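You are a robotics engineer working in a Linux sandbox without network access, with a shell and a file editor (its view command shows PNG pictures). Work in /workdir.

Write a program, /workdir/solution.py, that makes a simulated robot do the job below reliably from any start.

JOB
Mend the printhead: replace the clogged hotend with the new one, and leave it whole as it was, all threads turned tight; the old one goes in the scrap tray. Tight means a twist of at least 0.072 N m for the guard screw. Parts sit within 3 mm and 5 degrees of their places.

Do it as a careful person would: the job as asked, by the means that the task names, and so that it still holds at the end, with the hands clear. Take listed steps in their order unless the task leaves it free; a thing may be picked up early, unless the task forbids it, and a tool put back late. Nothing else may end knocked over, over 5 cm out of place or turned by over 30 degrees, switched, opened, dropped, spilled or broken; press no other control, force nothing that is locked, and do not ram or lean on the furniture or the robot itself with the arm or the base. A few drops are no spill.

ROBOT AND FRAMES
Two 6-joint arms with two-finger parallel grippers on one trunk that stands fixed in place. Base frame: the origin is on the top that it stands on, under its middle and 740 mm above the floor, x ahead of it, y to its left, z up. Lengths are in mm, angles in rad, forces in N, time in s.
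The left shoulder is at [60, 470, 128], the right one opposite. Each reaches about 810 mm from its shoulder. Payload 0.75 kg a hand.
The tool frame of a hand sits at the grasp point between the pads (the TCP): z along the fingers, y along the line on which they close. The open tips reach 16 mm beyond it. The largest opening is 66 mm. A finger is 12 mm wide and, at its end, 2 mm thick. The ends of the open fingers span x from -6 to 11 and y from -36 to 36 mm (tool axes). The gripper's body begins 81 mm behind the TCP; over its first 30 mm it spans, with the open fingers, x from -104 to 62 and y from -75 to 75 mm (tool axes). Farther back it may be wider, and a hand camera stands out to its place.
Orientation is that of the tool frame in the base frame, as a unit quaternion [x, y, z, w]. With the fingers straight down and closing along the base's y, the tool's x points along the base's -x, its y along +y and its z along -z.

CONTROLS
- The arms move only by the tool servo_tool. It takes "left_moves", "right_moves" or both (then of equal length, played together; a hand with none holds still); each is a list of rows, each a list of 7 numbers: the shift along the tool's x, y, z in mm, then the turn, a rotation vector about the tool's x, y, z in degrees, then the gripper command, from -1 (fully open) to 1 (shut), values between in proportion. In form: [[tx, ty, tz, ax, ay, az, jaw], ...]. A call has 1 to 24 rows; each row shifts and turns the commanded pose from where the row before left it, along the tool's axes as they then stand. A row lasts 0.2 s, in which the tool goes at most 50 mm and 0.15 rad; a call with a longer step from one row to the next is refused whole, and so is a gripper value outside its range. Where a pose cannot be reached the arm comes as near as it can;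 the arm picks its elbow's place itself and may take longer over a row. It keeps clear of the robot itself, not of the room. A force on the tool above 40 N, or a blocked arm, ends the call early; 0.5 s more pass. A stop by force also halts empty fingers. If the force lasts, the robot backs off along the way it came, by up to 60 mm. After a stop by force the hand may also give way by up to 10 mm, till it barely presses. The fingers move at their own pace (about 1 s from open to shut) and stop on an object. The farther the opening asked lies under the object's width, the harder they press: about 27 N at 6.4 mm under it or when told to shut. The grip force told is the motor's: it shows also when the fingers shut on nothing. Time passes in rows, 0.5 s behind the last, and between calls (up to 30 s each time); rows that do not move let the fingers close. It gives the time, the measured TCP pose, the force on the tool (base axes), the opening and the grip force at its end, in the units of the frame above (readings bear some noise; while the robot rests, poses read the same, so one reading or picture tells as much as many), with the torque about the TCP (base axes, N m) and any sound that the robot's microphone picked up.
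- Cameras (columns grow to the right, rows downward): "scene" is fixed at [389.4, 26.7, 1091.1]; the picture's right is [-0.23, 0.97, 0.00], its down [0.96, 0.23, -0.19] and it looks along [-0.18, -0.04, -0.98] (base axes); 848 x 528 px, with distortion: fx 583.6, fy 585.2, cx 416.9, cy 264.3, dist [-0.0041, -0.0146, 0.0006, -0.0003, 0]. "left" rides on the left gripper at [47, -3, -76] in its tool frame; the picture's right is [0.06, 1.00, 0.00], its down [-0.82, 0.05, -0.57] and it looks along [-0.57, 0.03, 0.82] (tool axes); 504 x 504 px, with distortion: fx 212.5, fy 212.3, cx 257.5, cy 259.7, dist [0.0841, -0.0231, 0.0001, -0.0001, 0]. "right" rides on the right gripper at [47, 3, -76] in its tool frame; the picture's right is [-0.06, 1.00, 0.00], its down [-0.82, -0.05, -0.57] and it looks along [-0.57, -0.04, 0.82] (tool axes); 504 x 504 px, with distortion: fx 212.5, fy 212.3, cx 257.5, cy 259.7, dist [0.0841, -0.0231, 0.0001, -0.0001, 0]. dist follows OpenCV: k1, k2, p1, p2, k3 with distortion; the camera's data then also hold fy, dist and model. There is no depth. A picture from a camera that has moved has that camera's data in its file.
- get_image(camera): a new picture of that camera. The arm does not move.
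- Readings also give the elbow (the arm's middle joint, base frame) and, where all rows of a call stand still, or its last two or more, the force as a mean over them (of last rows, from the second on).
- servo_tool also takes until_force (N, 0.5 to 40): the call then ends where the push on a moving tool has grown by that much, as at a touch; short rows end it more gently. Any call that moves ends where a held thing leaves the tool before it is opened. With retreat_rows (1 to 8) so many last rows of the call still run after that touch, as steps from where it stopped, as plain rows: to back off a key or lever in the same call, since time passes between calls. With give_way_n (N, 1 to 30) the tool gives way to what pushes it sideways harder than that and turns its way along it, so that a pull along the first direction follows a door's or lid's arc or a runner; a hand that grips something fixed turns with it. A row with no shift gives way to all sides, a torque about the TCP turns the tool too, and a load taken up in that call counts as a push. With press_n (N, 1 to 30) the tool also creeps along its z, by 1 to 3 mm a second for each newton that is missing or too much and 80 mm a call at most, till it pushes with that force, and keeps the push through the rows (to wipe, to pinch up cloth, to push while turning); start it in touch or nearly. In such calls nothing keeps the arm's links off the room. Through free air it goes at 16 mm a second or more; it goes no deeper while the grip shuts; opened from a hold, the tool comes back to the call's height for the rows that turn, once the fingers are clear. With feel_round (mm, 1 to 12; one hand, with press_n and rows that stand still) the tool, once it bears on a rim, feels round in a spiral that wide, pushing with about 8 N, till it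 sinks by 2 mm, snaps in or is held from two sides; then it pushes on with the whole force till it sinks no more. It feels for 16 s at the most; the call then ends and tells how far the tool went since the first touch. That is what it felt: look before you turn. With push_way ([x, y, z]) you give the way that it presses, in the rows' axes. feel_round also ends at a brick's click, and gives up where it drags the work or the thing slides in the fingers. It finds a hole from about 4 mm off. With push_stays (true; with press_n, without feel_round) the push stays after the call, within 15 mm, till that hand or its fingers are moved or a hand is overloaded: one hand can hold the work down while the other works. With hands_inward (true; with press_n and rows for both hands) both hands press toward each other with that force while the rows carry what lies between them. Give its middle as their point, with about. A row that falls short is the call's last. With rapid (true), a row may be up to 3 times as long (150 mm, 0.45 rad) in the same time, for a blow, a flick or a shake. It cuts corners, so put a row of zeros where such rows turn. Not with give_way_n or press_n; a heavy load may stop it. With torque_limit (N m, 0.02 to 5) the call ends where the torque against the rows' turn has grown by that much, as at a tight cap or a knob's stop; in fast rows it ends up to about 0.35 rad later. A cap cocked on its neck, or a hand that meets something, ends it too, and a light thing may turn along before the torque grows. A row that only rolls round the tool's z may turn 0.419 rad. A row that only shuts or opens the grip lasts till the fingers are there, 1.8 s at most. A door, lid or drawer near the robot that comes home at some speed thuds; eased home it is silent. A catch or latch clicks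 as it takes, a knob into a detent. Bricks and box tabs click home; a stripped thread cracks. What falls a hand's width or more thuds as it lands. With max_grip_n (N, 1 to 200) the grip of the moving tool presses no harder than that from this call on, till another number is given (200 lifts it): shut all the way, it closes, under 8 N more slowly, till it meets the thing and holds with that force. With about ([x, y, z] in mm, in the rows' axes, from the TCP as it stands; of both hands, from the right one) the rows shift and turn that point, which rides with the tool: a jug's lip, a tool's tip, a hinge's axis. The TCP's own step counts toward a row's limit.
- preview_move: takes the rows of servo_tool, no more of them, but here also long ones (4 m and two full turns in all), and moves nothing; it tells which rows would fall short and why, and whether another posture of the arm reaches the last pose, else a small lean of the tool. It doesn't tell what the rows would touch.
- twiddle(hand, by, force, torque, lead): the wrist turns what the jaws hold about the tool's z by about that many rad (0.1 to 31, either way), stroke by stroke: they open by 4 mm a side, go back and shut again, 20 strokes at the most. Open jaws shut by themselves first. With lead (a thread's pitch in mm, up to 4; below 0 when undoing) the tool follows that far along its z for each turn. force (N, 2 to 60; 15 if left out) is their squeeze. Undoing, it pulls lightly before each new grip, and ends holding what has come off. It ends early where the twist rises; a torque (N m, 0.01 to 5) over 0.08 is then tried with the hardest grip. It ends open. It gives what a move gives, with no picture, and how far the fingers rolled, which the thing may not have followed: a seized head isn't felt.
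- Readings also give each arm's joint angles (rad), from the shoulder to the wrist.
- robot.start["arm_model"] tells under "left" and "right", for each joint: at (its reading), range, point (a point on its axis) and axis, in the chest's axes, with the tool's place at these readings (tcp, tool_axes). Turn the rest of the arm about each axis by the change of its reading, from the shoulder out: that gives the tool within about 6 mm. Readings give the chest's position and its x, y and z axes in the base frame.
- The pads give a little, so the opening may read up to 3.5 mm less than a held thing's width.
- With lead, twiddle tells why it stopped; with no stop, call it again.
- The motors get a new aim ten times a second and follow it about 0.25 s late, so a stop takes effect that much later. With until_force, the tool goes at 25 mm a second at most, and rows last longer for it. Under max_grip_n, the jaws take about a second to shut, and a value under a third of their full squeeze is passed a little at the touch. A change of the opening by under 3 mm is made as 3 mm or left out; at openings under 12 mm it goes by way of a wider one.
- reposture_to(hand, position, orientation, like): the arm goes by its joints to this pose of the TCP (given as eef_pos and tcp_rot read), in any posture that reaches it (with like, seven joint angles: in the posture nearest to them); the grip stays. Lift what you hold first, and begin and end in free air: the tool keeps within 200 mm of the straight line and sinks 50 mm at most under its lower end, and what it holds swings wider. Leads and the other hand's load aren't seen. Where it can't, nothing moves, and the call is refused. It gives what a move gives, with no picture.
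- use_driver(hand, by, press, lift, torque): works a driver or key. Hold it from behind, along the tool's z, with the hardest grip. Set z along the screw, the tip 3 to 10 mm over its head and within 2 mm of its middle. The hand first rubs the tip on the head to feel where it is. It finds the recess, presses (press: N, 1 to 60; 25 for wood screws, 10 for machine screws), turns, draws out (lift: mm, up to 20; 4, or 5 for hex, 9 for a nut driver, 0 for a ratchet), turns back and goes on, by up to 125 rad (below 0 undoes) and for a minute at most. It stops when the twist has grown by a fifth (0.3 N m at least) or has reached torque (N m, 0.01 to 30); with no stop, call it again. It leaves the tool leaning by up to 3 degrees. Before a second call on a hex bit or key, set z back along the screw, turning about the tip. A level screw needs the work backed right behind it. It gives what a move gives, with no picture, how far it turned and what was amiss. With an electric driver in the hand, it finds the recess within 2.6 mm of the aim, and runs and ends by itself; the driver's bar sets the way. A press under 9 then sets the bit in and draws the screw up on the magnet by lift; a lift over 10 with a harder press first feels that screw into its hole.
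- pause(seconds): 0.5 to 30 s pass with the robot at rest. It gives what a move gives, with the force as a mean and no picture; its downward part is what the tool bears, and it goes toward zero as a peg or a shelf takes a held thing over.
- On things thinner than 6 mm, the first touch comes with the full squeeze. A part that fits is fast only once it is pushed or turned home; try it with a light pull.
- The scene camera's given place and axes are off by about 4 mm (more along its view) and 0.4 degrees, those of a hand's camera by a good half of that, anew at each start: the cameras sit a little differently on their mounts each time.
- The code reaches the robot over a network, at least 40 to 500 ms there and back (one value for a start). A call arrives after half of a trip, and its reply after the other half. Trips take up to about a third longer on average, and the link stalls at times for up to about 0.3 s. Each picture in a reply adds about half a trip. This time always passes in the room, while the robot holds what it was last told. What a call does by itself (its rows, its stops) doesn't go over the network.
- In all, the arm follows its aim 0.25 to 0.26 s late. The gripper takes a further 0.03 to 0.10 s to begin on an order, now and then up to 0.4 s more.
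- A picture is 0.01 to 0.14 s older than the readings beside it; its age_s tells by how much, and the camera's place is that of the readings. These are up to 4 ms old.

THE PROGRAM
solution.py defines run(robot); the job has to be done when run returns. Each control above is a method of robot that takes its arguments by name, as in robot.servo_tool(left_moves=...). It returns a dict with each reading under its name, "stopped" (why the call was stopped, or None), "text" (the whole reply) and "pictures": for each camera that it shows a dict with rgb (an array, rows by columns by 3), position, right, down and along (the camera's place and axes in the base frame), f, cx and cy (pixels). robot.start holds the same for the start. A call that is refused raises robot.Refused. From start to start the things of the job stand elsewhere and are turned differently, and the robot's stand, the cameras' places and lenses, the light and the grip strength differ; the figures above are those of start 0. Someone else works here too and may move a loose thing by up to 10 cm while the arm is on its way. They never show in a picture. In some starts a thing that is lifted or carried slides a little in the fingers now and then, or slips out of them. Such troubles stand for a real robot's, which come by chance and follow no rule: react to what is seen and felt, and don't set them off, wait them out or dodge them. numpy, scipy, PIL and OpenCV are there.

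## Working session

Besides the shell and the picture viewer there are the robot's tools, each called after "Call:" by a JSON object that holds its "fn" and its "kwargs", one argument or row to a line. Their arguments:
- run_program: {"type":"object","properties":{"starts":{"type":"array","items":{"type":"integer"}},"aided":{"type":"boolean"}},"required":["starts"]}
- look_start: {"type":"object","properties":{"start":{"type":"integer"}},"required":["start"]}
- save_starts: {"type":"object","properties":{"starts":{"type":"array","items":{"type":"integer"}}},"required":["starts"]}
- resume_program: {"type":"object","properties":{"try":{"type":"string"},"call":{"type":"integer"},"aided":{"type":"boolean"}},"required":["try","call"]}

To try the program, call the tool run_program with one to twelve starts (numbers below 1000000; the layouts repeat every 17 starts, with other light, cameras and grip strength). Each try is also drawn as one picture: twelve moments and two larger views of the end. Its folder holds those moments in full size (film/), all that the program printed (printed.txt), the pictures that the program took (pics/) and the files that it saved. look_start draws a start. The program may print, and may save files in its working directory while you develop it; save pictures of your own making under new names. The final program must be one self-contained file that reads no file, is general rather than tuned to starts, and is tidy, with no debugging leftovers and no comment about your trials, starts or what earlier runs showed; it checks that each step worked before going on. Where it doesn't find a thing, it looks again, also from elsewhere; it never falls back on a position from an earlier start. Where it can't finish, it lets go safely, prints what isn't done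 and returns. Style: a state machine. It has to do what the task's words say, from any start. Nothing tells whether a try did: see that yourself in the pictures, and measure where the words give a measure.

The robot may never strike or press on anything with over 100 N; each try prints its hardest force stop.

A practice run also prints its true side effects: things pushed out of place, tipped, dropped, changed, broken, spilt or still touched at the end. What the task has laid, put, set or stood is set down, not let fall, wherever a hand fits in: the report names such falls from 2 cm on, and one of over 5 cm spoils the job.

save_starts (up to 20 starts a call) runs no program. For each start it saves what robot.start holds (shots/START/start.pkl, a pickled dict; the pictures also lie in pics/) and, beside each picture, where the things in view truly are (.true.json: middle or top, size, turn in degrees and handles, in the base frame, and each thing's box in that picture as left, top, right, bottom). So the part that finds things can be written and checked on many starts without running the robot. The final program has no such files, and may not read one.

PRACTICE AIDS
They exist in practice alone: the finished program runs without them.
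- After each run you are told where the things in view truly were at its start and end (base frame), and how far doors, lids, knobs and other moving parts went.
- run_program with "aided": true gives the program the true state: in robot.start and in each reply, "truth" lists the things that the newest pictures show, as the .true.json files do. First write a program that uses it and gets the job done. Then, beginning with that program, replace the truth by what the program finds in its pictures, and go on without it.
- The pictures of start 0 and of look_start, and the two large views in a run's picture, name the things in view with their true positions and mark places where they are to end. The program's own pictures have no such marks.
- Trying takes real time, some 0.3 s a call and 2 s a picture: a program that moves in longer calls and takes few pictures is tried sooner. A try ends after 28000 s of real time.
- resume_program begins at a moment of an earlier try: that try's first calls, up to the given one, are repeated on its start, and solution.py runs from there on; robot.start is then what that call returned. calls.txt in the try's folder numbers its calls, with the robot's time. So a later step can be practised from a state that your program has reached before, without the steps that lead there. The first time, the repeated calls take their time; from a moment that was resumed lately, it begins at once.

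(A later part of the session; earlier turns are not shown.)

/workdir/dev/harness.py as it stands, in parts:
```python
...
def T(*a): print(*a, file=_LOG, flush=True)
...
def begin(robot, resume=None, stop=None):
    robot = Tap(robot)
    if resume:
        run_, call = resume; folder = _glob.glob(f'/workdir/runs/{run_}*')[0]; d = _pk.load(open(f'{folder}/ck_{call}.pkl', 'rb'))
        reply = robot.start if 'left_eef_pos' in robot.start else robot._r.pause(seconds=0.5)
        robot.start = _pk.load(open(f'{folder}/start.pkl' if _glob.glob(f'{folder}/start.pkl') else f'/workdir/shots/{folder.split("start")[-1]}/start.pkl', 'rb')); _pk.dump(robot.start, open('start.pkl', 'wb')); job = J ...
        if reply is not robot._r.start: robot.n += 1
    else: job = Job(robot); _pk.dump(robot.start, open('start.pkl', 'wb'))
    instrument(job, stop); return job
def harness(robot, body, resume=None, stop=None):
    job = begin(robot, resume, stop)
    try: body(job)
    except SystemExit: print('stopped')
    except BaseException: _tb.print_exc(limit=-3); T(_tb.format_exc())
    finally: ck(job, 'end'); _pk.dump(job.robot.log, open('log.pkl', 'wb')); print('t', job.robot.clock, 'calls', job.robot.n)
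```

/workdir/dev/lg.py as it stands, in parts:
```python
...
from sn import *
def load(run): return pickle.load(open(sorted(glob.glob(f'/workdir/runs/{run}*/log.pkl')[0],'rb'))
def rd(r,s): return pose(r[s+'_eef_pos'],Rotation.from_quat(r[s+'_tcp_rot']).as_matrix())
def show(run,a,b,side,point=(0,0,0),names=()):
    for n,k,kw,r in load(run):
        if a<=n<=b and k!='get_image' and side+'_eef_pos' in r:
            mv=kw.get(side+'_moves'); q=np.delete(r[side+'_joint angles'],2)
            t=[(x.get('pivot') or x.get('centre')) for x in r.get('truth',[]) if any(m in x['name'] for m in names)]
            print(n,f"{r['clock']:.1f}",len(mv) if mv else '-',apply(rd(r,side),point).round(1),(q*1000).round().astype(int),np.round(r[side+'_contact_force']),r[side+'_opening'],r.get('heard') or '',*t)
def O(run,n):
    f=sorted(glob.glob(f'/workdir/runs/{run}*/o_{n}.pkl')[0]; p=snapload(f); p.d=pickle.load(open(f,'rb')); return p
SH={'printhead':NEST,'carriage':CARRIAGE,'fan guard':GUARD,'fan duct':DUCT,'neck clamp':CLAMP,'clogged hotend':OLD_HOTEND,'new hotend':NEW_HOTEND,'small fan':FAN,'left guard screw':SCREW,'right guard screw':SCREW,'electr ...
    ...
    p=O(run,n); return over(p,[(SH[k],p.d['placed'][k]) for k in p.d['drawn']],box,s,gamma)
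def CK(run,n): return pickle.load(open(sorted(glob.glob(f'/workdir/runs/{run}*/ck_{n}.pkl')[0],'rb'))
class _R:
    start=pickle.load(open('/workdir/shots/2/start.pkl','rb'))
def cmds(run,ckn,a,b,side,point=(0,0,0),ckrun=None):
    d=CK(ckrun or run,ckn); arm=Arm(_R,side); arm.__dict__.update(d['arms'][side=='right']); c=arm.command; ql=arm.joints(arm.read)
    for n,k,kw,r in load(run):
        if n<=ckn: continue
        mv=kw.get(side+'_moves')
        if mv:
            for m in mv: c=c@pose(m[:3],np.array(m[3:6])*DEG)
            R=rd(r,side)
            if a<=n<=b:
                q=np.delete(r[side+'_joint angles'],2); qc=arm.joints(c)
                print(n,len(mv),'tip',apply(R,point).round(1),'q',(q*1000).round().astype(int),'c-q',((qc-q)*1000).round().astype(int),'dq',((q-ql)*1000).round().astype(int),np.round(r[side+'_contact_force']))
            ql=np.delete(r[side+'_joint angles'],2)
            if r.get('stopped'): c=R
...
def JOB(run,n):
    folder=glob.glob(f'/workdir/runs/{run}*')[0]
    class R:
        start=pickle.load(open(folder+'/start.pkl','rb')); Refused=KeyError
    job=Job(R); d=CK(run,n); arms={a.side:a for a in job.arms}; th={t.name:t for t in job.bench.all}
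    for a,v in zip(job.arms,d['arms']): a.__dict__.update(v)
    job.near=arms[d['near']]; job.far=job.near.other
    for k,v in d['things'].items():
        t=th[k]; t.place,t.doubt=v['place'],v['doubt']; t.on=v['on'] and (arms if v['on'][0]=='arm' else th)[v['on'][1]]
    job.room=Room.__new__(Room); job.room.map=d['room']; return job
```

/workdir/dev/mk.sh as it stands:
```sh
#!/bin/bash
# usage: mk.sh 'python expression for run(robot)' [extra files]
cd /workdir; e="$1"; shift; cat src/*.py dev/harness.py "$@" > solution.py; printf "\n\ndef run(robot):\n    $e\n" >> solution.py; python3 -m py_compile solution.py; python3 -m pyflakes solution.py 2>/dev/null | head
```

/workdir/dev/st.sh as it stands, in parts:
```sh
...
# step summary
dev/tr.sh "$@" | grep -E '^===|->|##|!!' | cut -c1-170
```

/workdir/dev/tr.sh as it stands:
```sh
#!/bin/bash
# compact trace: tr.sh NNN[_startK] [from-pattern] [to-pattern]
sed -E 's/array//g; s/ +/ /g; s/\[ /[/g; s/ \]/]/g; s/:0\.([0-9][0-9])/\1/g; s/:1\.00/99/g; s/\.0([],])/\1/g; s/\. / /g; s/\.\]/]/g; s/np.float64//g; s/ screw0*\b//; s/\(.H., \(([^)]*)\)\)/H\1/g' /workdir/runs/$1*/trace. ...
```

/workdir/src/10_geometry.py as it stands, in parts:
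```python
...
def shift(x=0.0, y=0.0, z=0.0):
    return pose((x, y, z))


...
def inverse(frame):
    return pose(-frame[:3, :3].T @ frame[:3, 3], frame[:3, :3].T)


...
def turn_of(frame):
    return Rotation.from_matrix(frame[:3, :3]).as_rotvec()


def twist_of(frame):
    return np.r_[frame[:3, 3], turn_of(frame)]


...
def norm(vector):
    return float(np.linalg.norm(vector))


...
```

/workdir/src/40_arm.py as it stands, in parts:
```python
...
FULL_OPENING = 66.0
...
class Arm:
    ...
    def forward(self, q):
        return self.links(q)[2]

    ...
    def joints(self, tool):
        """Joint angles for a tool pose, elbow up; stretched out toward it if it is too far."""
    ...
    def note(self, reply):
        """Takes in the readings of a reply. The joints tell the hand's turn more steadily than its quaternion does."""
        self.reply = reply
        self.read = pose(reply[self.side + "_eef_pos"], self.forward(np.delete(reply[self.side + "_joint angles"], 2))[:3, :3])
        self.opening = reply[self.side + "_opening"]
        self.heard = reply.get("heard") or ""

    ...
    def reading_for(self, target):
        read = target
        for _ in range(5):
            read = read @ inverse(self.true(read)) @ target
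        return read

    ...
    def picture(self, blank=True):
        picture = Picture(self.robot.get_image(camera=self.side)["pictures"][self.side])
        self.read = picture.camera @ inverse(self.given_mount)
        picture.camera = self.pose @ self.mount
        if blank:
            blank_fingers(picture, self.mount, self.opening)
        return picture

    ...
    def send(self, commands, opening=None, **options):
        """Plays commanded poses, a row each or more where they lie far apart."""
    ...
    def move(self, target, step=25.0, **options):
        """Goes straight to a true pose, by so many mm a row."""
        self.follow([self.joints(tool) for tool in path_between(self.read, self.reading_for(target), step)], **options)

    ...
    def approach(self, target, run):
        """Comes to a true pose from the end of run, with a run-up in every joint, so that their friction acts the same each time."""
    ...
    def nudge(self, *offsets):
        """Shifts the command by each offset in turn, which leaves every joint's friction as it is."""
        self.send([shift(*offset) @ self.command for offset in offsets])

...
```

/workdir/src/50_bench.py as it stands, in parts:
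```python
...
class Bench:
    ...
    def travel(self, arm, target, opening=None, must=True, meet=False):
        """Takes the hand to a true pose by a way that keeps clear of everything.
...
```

```bash
cd /workdir && python3 - <<'E'
import re
s=open('dev/lg.py').read()
s=s.replace("sorted(glob.glob(f'/workdir/runs/{run}*/log.pkl')[0]","DIR(run)+'/log.pkl'").replace("sorted(glob.glob(f'/workdir/runs/{run}*/o_{n}.pkl')[0]","DIR(run)+f'/o_{n}.pkl'").replace("sorted(glob.glob(f'/workdir/runs/{run}*/ck_{n}.pkl')[0]","DIR(run)+f'/ck_{n}.pkl'").replace("glob.glob(f'/workdir/runs/{run}*')[0]","DIR(run)")
s=s.replace("def load(run)","def DIR(run): return sorted(glob.glob(f'/workdir/runs/{run}*'))[0]\ndef load(run)",1)
open('dev/lg.py','w').write(s)
s=open('dev/harness.py').read().replace("_glob.glob(f'/workdir/runs/{run_}*')[0]","sorted(_glob.glob(f'/workdir/runs/{run_}*'))[0]"); open('dev/harness.py','w').write(s)
s=open('dev/tr.sh').read().replace("/workdir/runs/$1*/trace.txt","$(ls -d /workdir/runs/$1* | head -1)/trace.txt"); open('dev/tr.sh','w').write(s)
E
python3 - <<'E'
import sys,re; sys.path.insert(0,'dev')
from lg import *
run='067_start5'
log={n:r for n,k,kw,r in load(run)}; j=JOB(run,0); k=0
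for n in sorted(int(re.findall(r'o_(\d+)',f)[0]) for f in glob.glob(f'runs/{run}/o_*.pkl')):
    d=pickle.load(open(f'runs/{run}/o_{n}.pkl','rb')); s=d['side']; r=log.get(n-1)
    if r and s+'_eef_pos' in r:
        k+=1
        if k%7: continue
        a=j.arms[s=='right']; a.note(r)
        print(n,s[0],r[s+'_opening'],a.joints(a.read).round(1),'tool',twist_of(inverse(a.read)@d['read'])[:3].round(1),'base',(d['read']-a.read)[:3,3].round(1))
print([ (k,v) for k,v in j.robot.start['pictures']['left'].items() if k!='rgb'], j.robot.start['left_eef_pos'])
E
```

```text
28 r 66.0 [ 1.2  0.3  1.4  0.3  1.1 -0.9] tool [ 0.6  1.9 -0.4] base [-1.4 -1.4  0.1]
58 l 66.0 [ 0.9 -0.1  2.   0.5  1.1 -1.3] tool [-0.2 -1.  -0.3] base [-0.9  0.3  0.4]
77 l 66.0 [ 1.7 -0.1  2.  -0.3  1.1  1.3] tool [ 0.1 -0.4 -0.2] base [-0.3 -0.3  0.2]
107 l 66.0 [ 0.7 -0.3  2.2  0.5  1.1 -1.4] tool [ 0.  -0.8 -0. ] base [-0.7  0.3  0. ]
135 l 66.0 [ 1.7 -0.2  2.2 -0.4  1.1  1.4] tool [ 0.  -0.3 -0.3] base [-0.3 -0.2  0.3]
174 l 50.9 [ 1.3  0.3  1.7  0.1  1.2 -0.3] tool [-0.6 -0.6 -1. ] base [-0.5 -0.6  1. ]
203 l 44.4 [ 1.3  0.2  1.7  0.1  1.3 -0.3] tool [-0.3 -0.9 -0.8] base [-0.8 -0.3  0.9]
227 l 12.7 [ 1.  -0.   2.1  0.1  1.  -0.5] tool [-0.2 -0.6  0.7] base [-0.6 -0.2 -0.7]
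263 r 37.7 [ 1.2  0.4  1.6 -0.2  1.   1.3] tool [0.2 0.4 0.9] base [-0.   0.4 -0.9]
299 r 20.9 [ 1.3  0.1  2.   0.1  1.  -1.8] tool [-0.   2.  -0.9] base [-0.1 -2.   0.8]
326 l 20.9 [ 1.4  0.3  1.8 -0.2  1.   1.6] tool [-0.   0.6  0.3] base [ 0.   0.5 -0.3]
352 l 30.0 [ 1.   0.   2.2  0.1  0.9 -0.5] tool [ 0.4 -0.8  0.7] base [-0.9  0.3 -0.7]
376 l 53.8 [1.6 0.  2.1 0.1 1.  0. ] tool [-0.2 -0.6  0.5] base [-0.6 -0.2 -0.5]
403 l 66.0 [ 1.3 -0.   2.3  0.1  0.9 -0.3] tool [-0.1 -0.6  0.1] base [-0.6 -0.1 -0. ]
432 l 50.9 [ 1.3  0.3  1.7  0.1  1.2 -0.2] tool [-0.1 -1.1 -0.1] base [-1.  -0.2  0.1]
463 l 66.0 [ 1.3  0.2  1.7  0.1  1.2 -0.3] tool [-0.4 -0.6  0.4] base [-0.6 -0.5 -0.4]
483 l 50.9 [ 1.3  0.3  1.7  0.1  1.1 -0.2] tool [-0.2 -0.8 -0. ] base [-0.7 -0.2  0.1]
511 l 65.8 [ 1.2 -0.3  1.9  0.6  0.7 -0.4] tool [ 0.  -0.6 -0.2] base [-0.6  0.1  0.2]
533 l 66.0 [ 1.7 -0.1  2.  -0.3  1.1  1.3] tool [ 0.2 -0.2 -0.4] base [-0.4  0.   0.3]
553 l 66.0 [ 0.9 -0.1  2.   0.5  1.1 -1.3] tool [-0.2 -1.  -0.2] base [-1.   0.2  0.3]
577 l 66.0 [ 1.7 -0.1  2.  -0.3  1.1  1.3] tool [ 0.1 -0.6 -0.5] base [-0.5 -0.3  0.4]
599 l 66.0 [ 0.8 -0.2  2.1  0.5  1.1 -1.3] tool [ 0.3 -1.  -0.2] base [-0.8  0.7  0.1]
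615 r 41.5 [ 1.4  0.3  1.3 -0.1  0.8  0. ] tool [ 0.8  1.2 -0.7] base [-1.4 -0.8 -0. ]
632 l 66.0 [ 0.7 -0.2  2.2  0.5  1.1 -1.4] tool [ 0.2 -1.  -0.2] base [-0.8  0.6  0.1]
653 l 66.0 [ 0.7 -0.2  2.1  0.5  1.1 -1.4] tool [ 0.1 -0.4  0.2] base [-0.3  0.1 -0.2]
681 l 66.0 [ 0.7 -0.2  2.1  0.5  1.1 -1.4] tool [-0.1 -0.3 -0. ] base [-0.3  0.   0.1]
707 l 66.0 [ 1.2 -0.2  1.9  0.7  0.6 -1. ] tool [ 0.2 -1.3 -0.3] base [-1.2  0.6 -0.2]
737 r 41.5 [ 1.2 -0.2  1.9  0.5  0.5 -0.7] tool [ 0.7  1.5 -0.8] base [-1.5 -1.  -0.2]
[('position', array([294.1,  88.4, 295.6])), ('right', array([-0.05,  1.  ,  0.02])), ('down', array([0.82, 0.03, 0.57])), ('along', array([ 0.56,  0.05, -0.82])), ('f', 212.5), ('cx', 257.5), ('cy', 259.7), ('fy', 212.3), ('dist', array([ 0.08, -0.02,  0.  , -0.  ,  0.  ])), ('model', 'radial'), ('age_s', 0.019)] [340.7, 91.8, 219.9]
```

```bash
cd /workdir && python3 - <<'E'
import sys,re; sys.path.insert(0,'dev')
from lg import *
for run in ('067_start5','067_start11'):
  log={n:r for n,k,kw,r in load(run)}; j=JOB(run,0); k=0; rows={'left':[],'right':[]}
  for n in sorted(int(re.findall(r'o_(\d+)',f)[0]) for f in glob.glob(f'runs/{run}/o_*.pkl')):
    d=pickle.load(open(f'runs/{run}/o_{n}.pkl','rb')); s=d['side']; r=log.get(n-1)
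    if r and s+'_eef_pos' in r:
        a=j.arms[s=='right']; q=np.delete(r[s+'_joint angles'],2); F=a.forward(q); cam=d['read']@a.given_mount; E=rd(r,s)
        if norm(cam[:3,3]-E[:3,3])<100: rows[s].append(np.r_[(E-F)[:3,3],(inverse(F)@cam)[:3,3],(inverse(E)@cam)[:3,3],turn_of(inverse(F)@cam@inverse(a.given_mount))*1e3,turn_of(inverse(E)@cam@inverse(a.given_mount))*1e3,q])
  for s in rows:
    R=np.array(rows[s]); print(run,s,len(R))
    for k,nm in enumerate(('eef-FK base','cam in FK','cam in eef','rot cam/FK','rot cam/quat')): print('  ',nm,R[:,3*k:3*k+3].mean(0),R[:,3*k:3*k+3].std(0))
E
```

```text
067_start5 left 151
   eef-FK base [-0.09  0.56  0.3 ] [0.31 0.26 0.33]
   cam in FK [ 47.85  -3.03 -75.55] [0.47 0.69 0.46]
   cam in eef [ 47.51  -3.03 -75.21] [0.35 0.34 0.39]
   rot cam/FK [ 0.89  1.86 -0.41] [1.17 1.45 1.45]
   rot cam/quat [1.02 2.72 0.4 ] [1.21 1.57 1.18]
067_start5 right 48
   eef-FK base [-0.16 -0.14  0.53] [0.37 0.18 0.39]
   cam in FK [ 47.43   3.24 -76.19] [0.65 0.63 0.7 ]
   cam in eef [ 47.62   3.11 -75.79] [0.45 0.53 0.59]
   rot cam/FK [ 2.83  0.07 -0.94] [1.18 1.9  1.51]
   rot cam/quat [ 2.48  1.16 -1.79] [1.2  1.78 1.37]
067_start11 left 159
   eef-FK base [0.04 0.38 0.13] [0.31 0.26 0.3 ]
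   cam in FK [ 47.37  -3.13 -75.36] [0.34 0.39 0.36]
   cam in eef [ 47.11  -3.17 -75.23] [0.34 0.24 0.3 ]
   rot cam/FK [-0.39 -1.84  0.74] [1.62 1.35 1.14]
   rot cam/quat [-0.32 -1.06  1.55] [1.61 1.26 1.04]
067_start11 right 36
   eef-FK base [-0.08 -0.29  0.1 ] [0.35 0.3  0.38]
   cam in FK [ 48.31   2.33 -75.55] [0.32 0.42 0.5 ]
   cam in eef [ 48.1    2.27 -75.36] [0.28 0.29 0.28]
   rot cam/FK [-2.92  1.89 -0.12] [1.05 1.28 1.02]
   rot cam/quat [-2.81  2.53 -0.59] [1.44 1.14 1.07]
```

```bash
cd /workdir && python3 - <<'E'
import sys,re; sys.path.insert(0,'dev')
from lg import *
out=[]
for run in ('067_start5','067_start11','067_start1'):
  L=[x for x in load(run) if 'left_eef_pos' in x[3]]
  for (n,k,kw,r),(n2,k2,kw2,r2) in zip(L,L[1:]):
    for s in ('left','right'):
        if s+'_moves' in kw and s+'_moves' not in kw2 and not r['stopped']:
            m=np.array(kw[s+'_moves']); out.append((norm(np.subtract(r2[s+'_eef_pos'],r[s+'_eef_pos'])),np.abs(np.subtract(r2[s+'_joint angles'],r[s+'_joint angles'])).max()*1e3,norm(m[-1,:3]),norm(m[-1,3:6])))
out=np.array(out); print(len(out))
for lo,hi in ((0,5),(5,15),(15,25),(25,50)):
    o=out[(out[:,2]>=lo)&(out[:,2]<hi)]; print(lo,hi,len(o),np.percentile(o[:,0],[50,80,95,100]),np.percentile(o[:,1],[50,80,95,100]))
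E
```

```text
257
0 5 108 [0.19 0.7  1.73 2.53] [ 1.  2.  5. 10.]
5 15 69 [0.88 1.44 1.93 3.74] [ 3.  5.  7. 11.]
15 25 45 [1.07 1.58 2.15 2.43] [ 4.  5.  7. 11.]
25 50 35 [1.21 1.53 2.1  2.38] [ 4.   5.   6.3 17. ]
```

```bash
cd /workdir && cat > dev/e42.py <<'E'
def body(j):
    b, near, far, g = j.bench, j.near, j.far, j.guard
    grasp = g.grasps[0] if abs(near.joints(g.pose @ g.grasps[0])[5]) < 2 else g.grasps[1]
    home = shift(0, 0, 30) @ g.pose @ grasp
    b.travel(near, home, FULL_OPENING)
    def P(): return near.read[:3, 3].copy()
    for k in range(24):
        if k % 3 == 0: near.approach(home, np.array([-2.5, 0, 10]))
        elif k % 3 == 1: near.approach(shift(0, 0, 4) @ home, np.array([-2.5, 0, 10])); near.nudge(-2 * Z, -4 * Z)
        else: near.move(shift(0, 0, 60) @ home); near.move(home, 14)
        p = [P()]
        near.note(j.robot.pause(seconds=0.5)); p.append(P())
        near.note(j.robot.pause(seconds=0.5)); p.append(P())
        r = near.read; near.picture(); p.append(P()); near.read = r
        near.send([near.command] * 3); p.append(P())
        near.send([near.command] * 3); p.append(P())
        T('RES', k % 3, *np.r_[p[1] - p[0], p[2] - p[1], p[3] - p[2], p[4] - p[2], p[5] - p[4], p[2] - near.reading_for(home)[:3, 3]].round(2))
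E
dev/mk.sh "harness(robot, body, resume=('067_start11',176))" dev/e42.py
```

```text
(no output)
```

Call:
{"fn": "resume_program", "kwargs": {
  "try": "067_start11",
  "call": 176,
  "aided": false
}}

```text
start 11: the program ran to its end; ended at 427 s after 161 calls; force stops 0; side effects: none; picture: runs/072_start11/film.png
truly, at the start (base frame, mm): new hotend middle [158.0, -55.0, 11.0], turned 68.0 degrees; neck clamp middle [131.0, 70.0, 35.0], turned -90.0 degrees; fan duct middle [112.0, 70.0, 29.0], turned -90.0 degrees; small fan middle [109.0, 70.0, 49.0], turned -90.0 degrees; fan guard middle [112.0, 70.0, 53.0], turned -90.0 degrees; guard screw middle [131.0, 100.0, 54.0], turned -90.0 degrees; guard screw middle [131.0, 40.0, 54.0], turned -90.0 degrees; clogged hotend middle [106.0, 70.0, 23.0], turned -90.0 degrees; scrap tray top [81.0, -241.0, 4.0], turned -46.0 degrees; leaflet middle [439.0, 102.0, 133.0], turned -83.0 degrees; cross screwdriver middle [248.0, -239.0, 101.0], turned -101.0 degrees; electric cross screwdriver middle [233.0, -321.0, 159.0], turned -101.0 degrees; tool block middle [240.0, -280.0, 35.0], turned -101.0 degrees; printhead carriage middle [138.0, 70.0, 30.0], turned -90.0 degrees; scrap tray middle [81.0, -241.0, 13.0], turned -46.0 degrees; screw block middle [-2.0, 240.0, 7.0], turned -90.0 degrees
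truly, at the end (base frame, mm): new hotend middle [158.0, -55.0, 11.0], turned 68.0 degrees; neck clamp middle [131.0, 70.0, 35.0], turned -90.0 degrees; fan duct middle [112.0, 70.0, 29.0], turned -90.0 degrees; small fan middle [109.0, 70.0, 49.0], turned -90.0 degrees; fan guard middle [112.0, 70.0, 54.0], turned -90.0 degrees; guard screw middle [131.0, 99.0, 58.0], turned -101.0 degrees; guard screw middle [131.0, 40.0, 58.0], turned -15.0 degrees; clogged hotend middle [106.0, 70.0, 23.0], turned -90.0 degrees; scrap tray top [81.0, -241.0, 4.0], turned -46.0 degrees; electric cross screwdriver middle [233.0, -324.0, 159.0], turned -116.0 degrees; printhead carriage middle [138.0, 70.0, 30.0], turned -90.0 degrees; way bar (green end pushed in: it drives in; red: o middle [237.0, -325.0, 108.0], slid to -5.0 (shut -5.0, open 5.0); cross screwdriver middle [248.0, -239.0, 101.0], turned -101.0 degrees; electric cross screwdriver shaft middle [232.0, -322.0, 55.0], turned to 11316.1 degrees (shut 0.0, open 360.0); tool block middle [240.0, -280.0, 35.0], turned -101.0 degrees; screw block middle [-2.0, 240.0, 7.0], turned -90.0 degrees
truly, parts that move: way bar (green end pushed in: it drives in; red: o slides from -5 (shut) to 5 (open) mm: -5 at the start, -5 to -5 on the way, -5 at the end; electric cross screwdriver shaft turns from 0 (shut) to 360 (open) degrees: 11316.1 at the start, 11316.1 to 11316.1 on the way, 11316.1 at the end
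t 427.4 calls 337
```

```bash
cd /workdir && python3 - <<'E'
import numpy as np,glob
np.set_printoptions(suppress=True,linewidth=200,precision=2)
R=np.array([[float(x) for x in l.split()[1:]] for l in open(glob.glob('runs/072*/trace.txt')[0]) if l.startswith('RES')])
for m in range(3):
    r=R[R[:,0]==m]; print(m)
    for k,n in enumerate(('pause1','pause2','picture','rest1','rest2','miss')): print('  ',n,r[:,1+3*k:4+3*k].mean(0),r[:,1+3*k:4+3*k].std(0))
E
```

```text
0
   pause1 [ 0.14  0.26 -0.59] [0.12 0.15 0.26]
   pause2 [ 0.03  0.11 -0.19] [0.07 0.03 0.06]
   picture [ 0.01 -0.78  0.17] [0.21 0.14 0.15]
   rest1 [ 0.07  0.16 -0.39] [0.04 0.11 0.35]
   rest2 [ 0.    0.11 -0.26] [0.13 0.14 0.12]
   miss [ 3.82  1.6  -0.31] [0.6  0.89 0.58]
1
   pause1 [ 0.05  0.17 -0.34] [0.05 0.04 0.18]
   pause2 [ 0.04  0.16 -0.26] [0.07 0.05 0.1 ]
   picture [ 0.12 -0.94  0.27] [0.11 0.1  0.19]
   rest1 [ 0.06  0.14 -0.33] [0.13 0.1  0.16]
   rest2 [ 0.01  0.11 -0.24] [0.06 0.06 0.05]
   miss [ 3.96  1.12 -0.31] [0.67 0.34 0.63]
2
   pause1 [-0.06  0.11 -0.64] [0.19 0.16 0.26]
   pause2 [ 0.01  0.15 -0.23] [0.18 0.11 0.07]
   picture [ 0.07 -0.76  0.12] [0.2  0.07 0.09]
   rest1 [-0.03  0.17 -0.28] [0.04 0.04 0.07]
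   rest2 [-0.01  0.19 -0.21] [0.13 0.08 0.14]
   miss [ 1.66  0.89 -0.31] [0.76 1.06 1.48]
```

```bash
cd /workdir; wc -l src/*.py dev/*.py dev/*.sh
```

```text
    97 src/10_geometry.py
   342 src/20_vision.py
   165 src/30_shapes.py
   290 src/40_arm.py
   330 src/50_bench.py
   861 src/60_job.py
    59 dev/ba0.py
    58 dev/ba_f.py
    39 dev/base0.py
    19 dev/crop.py
    31 dev/dbg.py
    41 dev/dims.py
   106 dev/dry.py
    17 dev/drym.py
    20 dev/e1.py
    13 dev/e10.py
    20 dev/e11.py
    18 dev/e12.py
    18 dev/e13.py
    16 dev/e14.py
    23 dev/e15.py
    11 dev/e16.py
    13 dev/e17.py
    17 dev/e18.py
    15 dev/e19.py
    26 dev/e2.py
    14 dev/e20.py
    16 dev/e21.py
    16 dev/e22.py
    16 dev/e23.py
    15 dev/e24.py
    26 dev/e25.py
    15 dev/e26.py
    15 dev/e27.py
    26 dev/e28.py
    23 dev/e29.py
    42 dev/e3.py
    24 dev/e30.py
    13 dev/e31.py
    14 dev/e32.py
    18 dev/e33.py
     4 dev/e34.py
     3 dev/e35.py
    29 dev/e36.py
    41 dev/e37.py
     7 dev/e38.py
     6 dev/e39.py
    21 dev/e4.py
    23 dev/e40.py
    16 dev/e41.py
    17 dev/e42.py
    15 dev/e5.py
    18 dev/e6.py
    22 dev/e7.py
    14 dev/e8.py
    18 dev/e9.py
     7 dev/ed.py
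    20 dev/f_hot.py
    97 dev/harness.py
    14 dev/hs.py
    20 dev/ik.py
    20 dev/kin.py
    19 dev/lay.py
    54 dev/lg.py
    13 dev/plot.py
    30 dev/scal.py
    43 dev/sn.py
    20 dev/srch.py
    44 dev/vis0.py
    19 dev/why.py
    89 dev/x.py
     3 dev/mk.sh
     3 dev/st.sh
     3 dev/tr.sh
  3730 total
```

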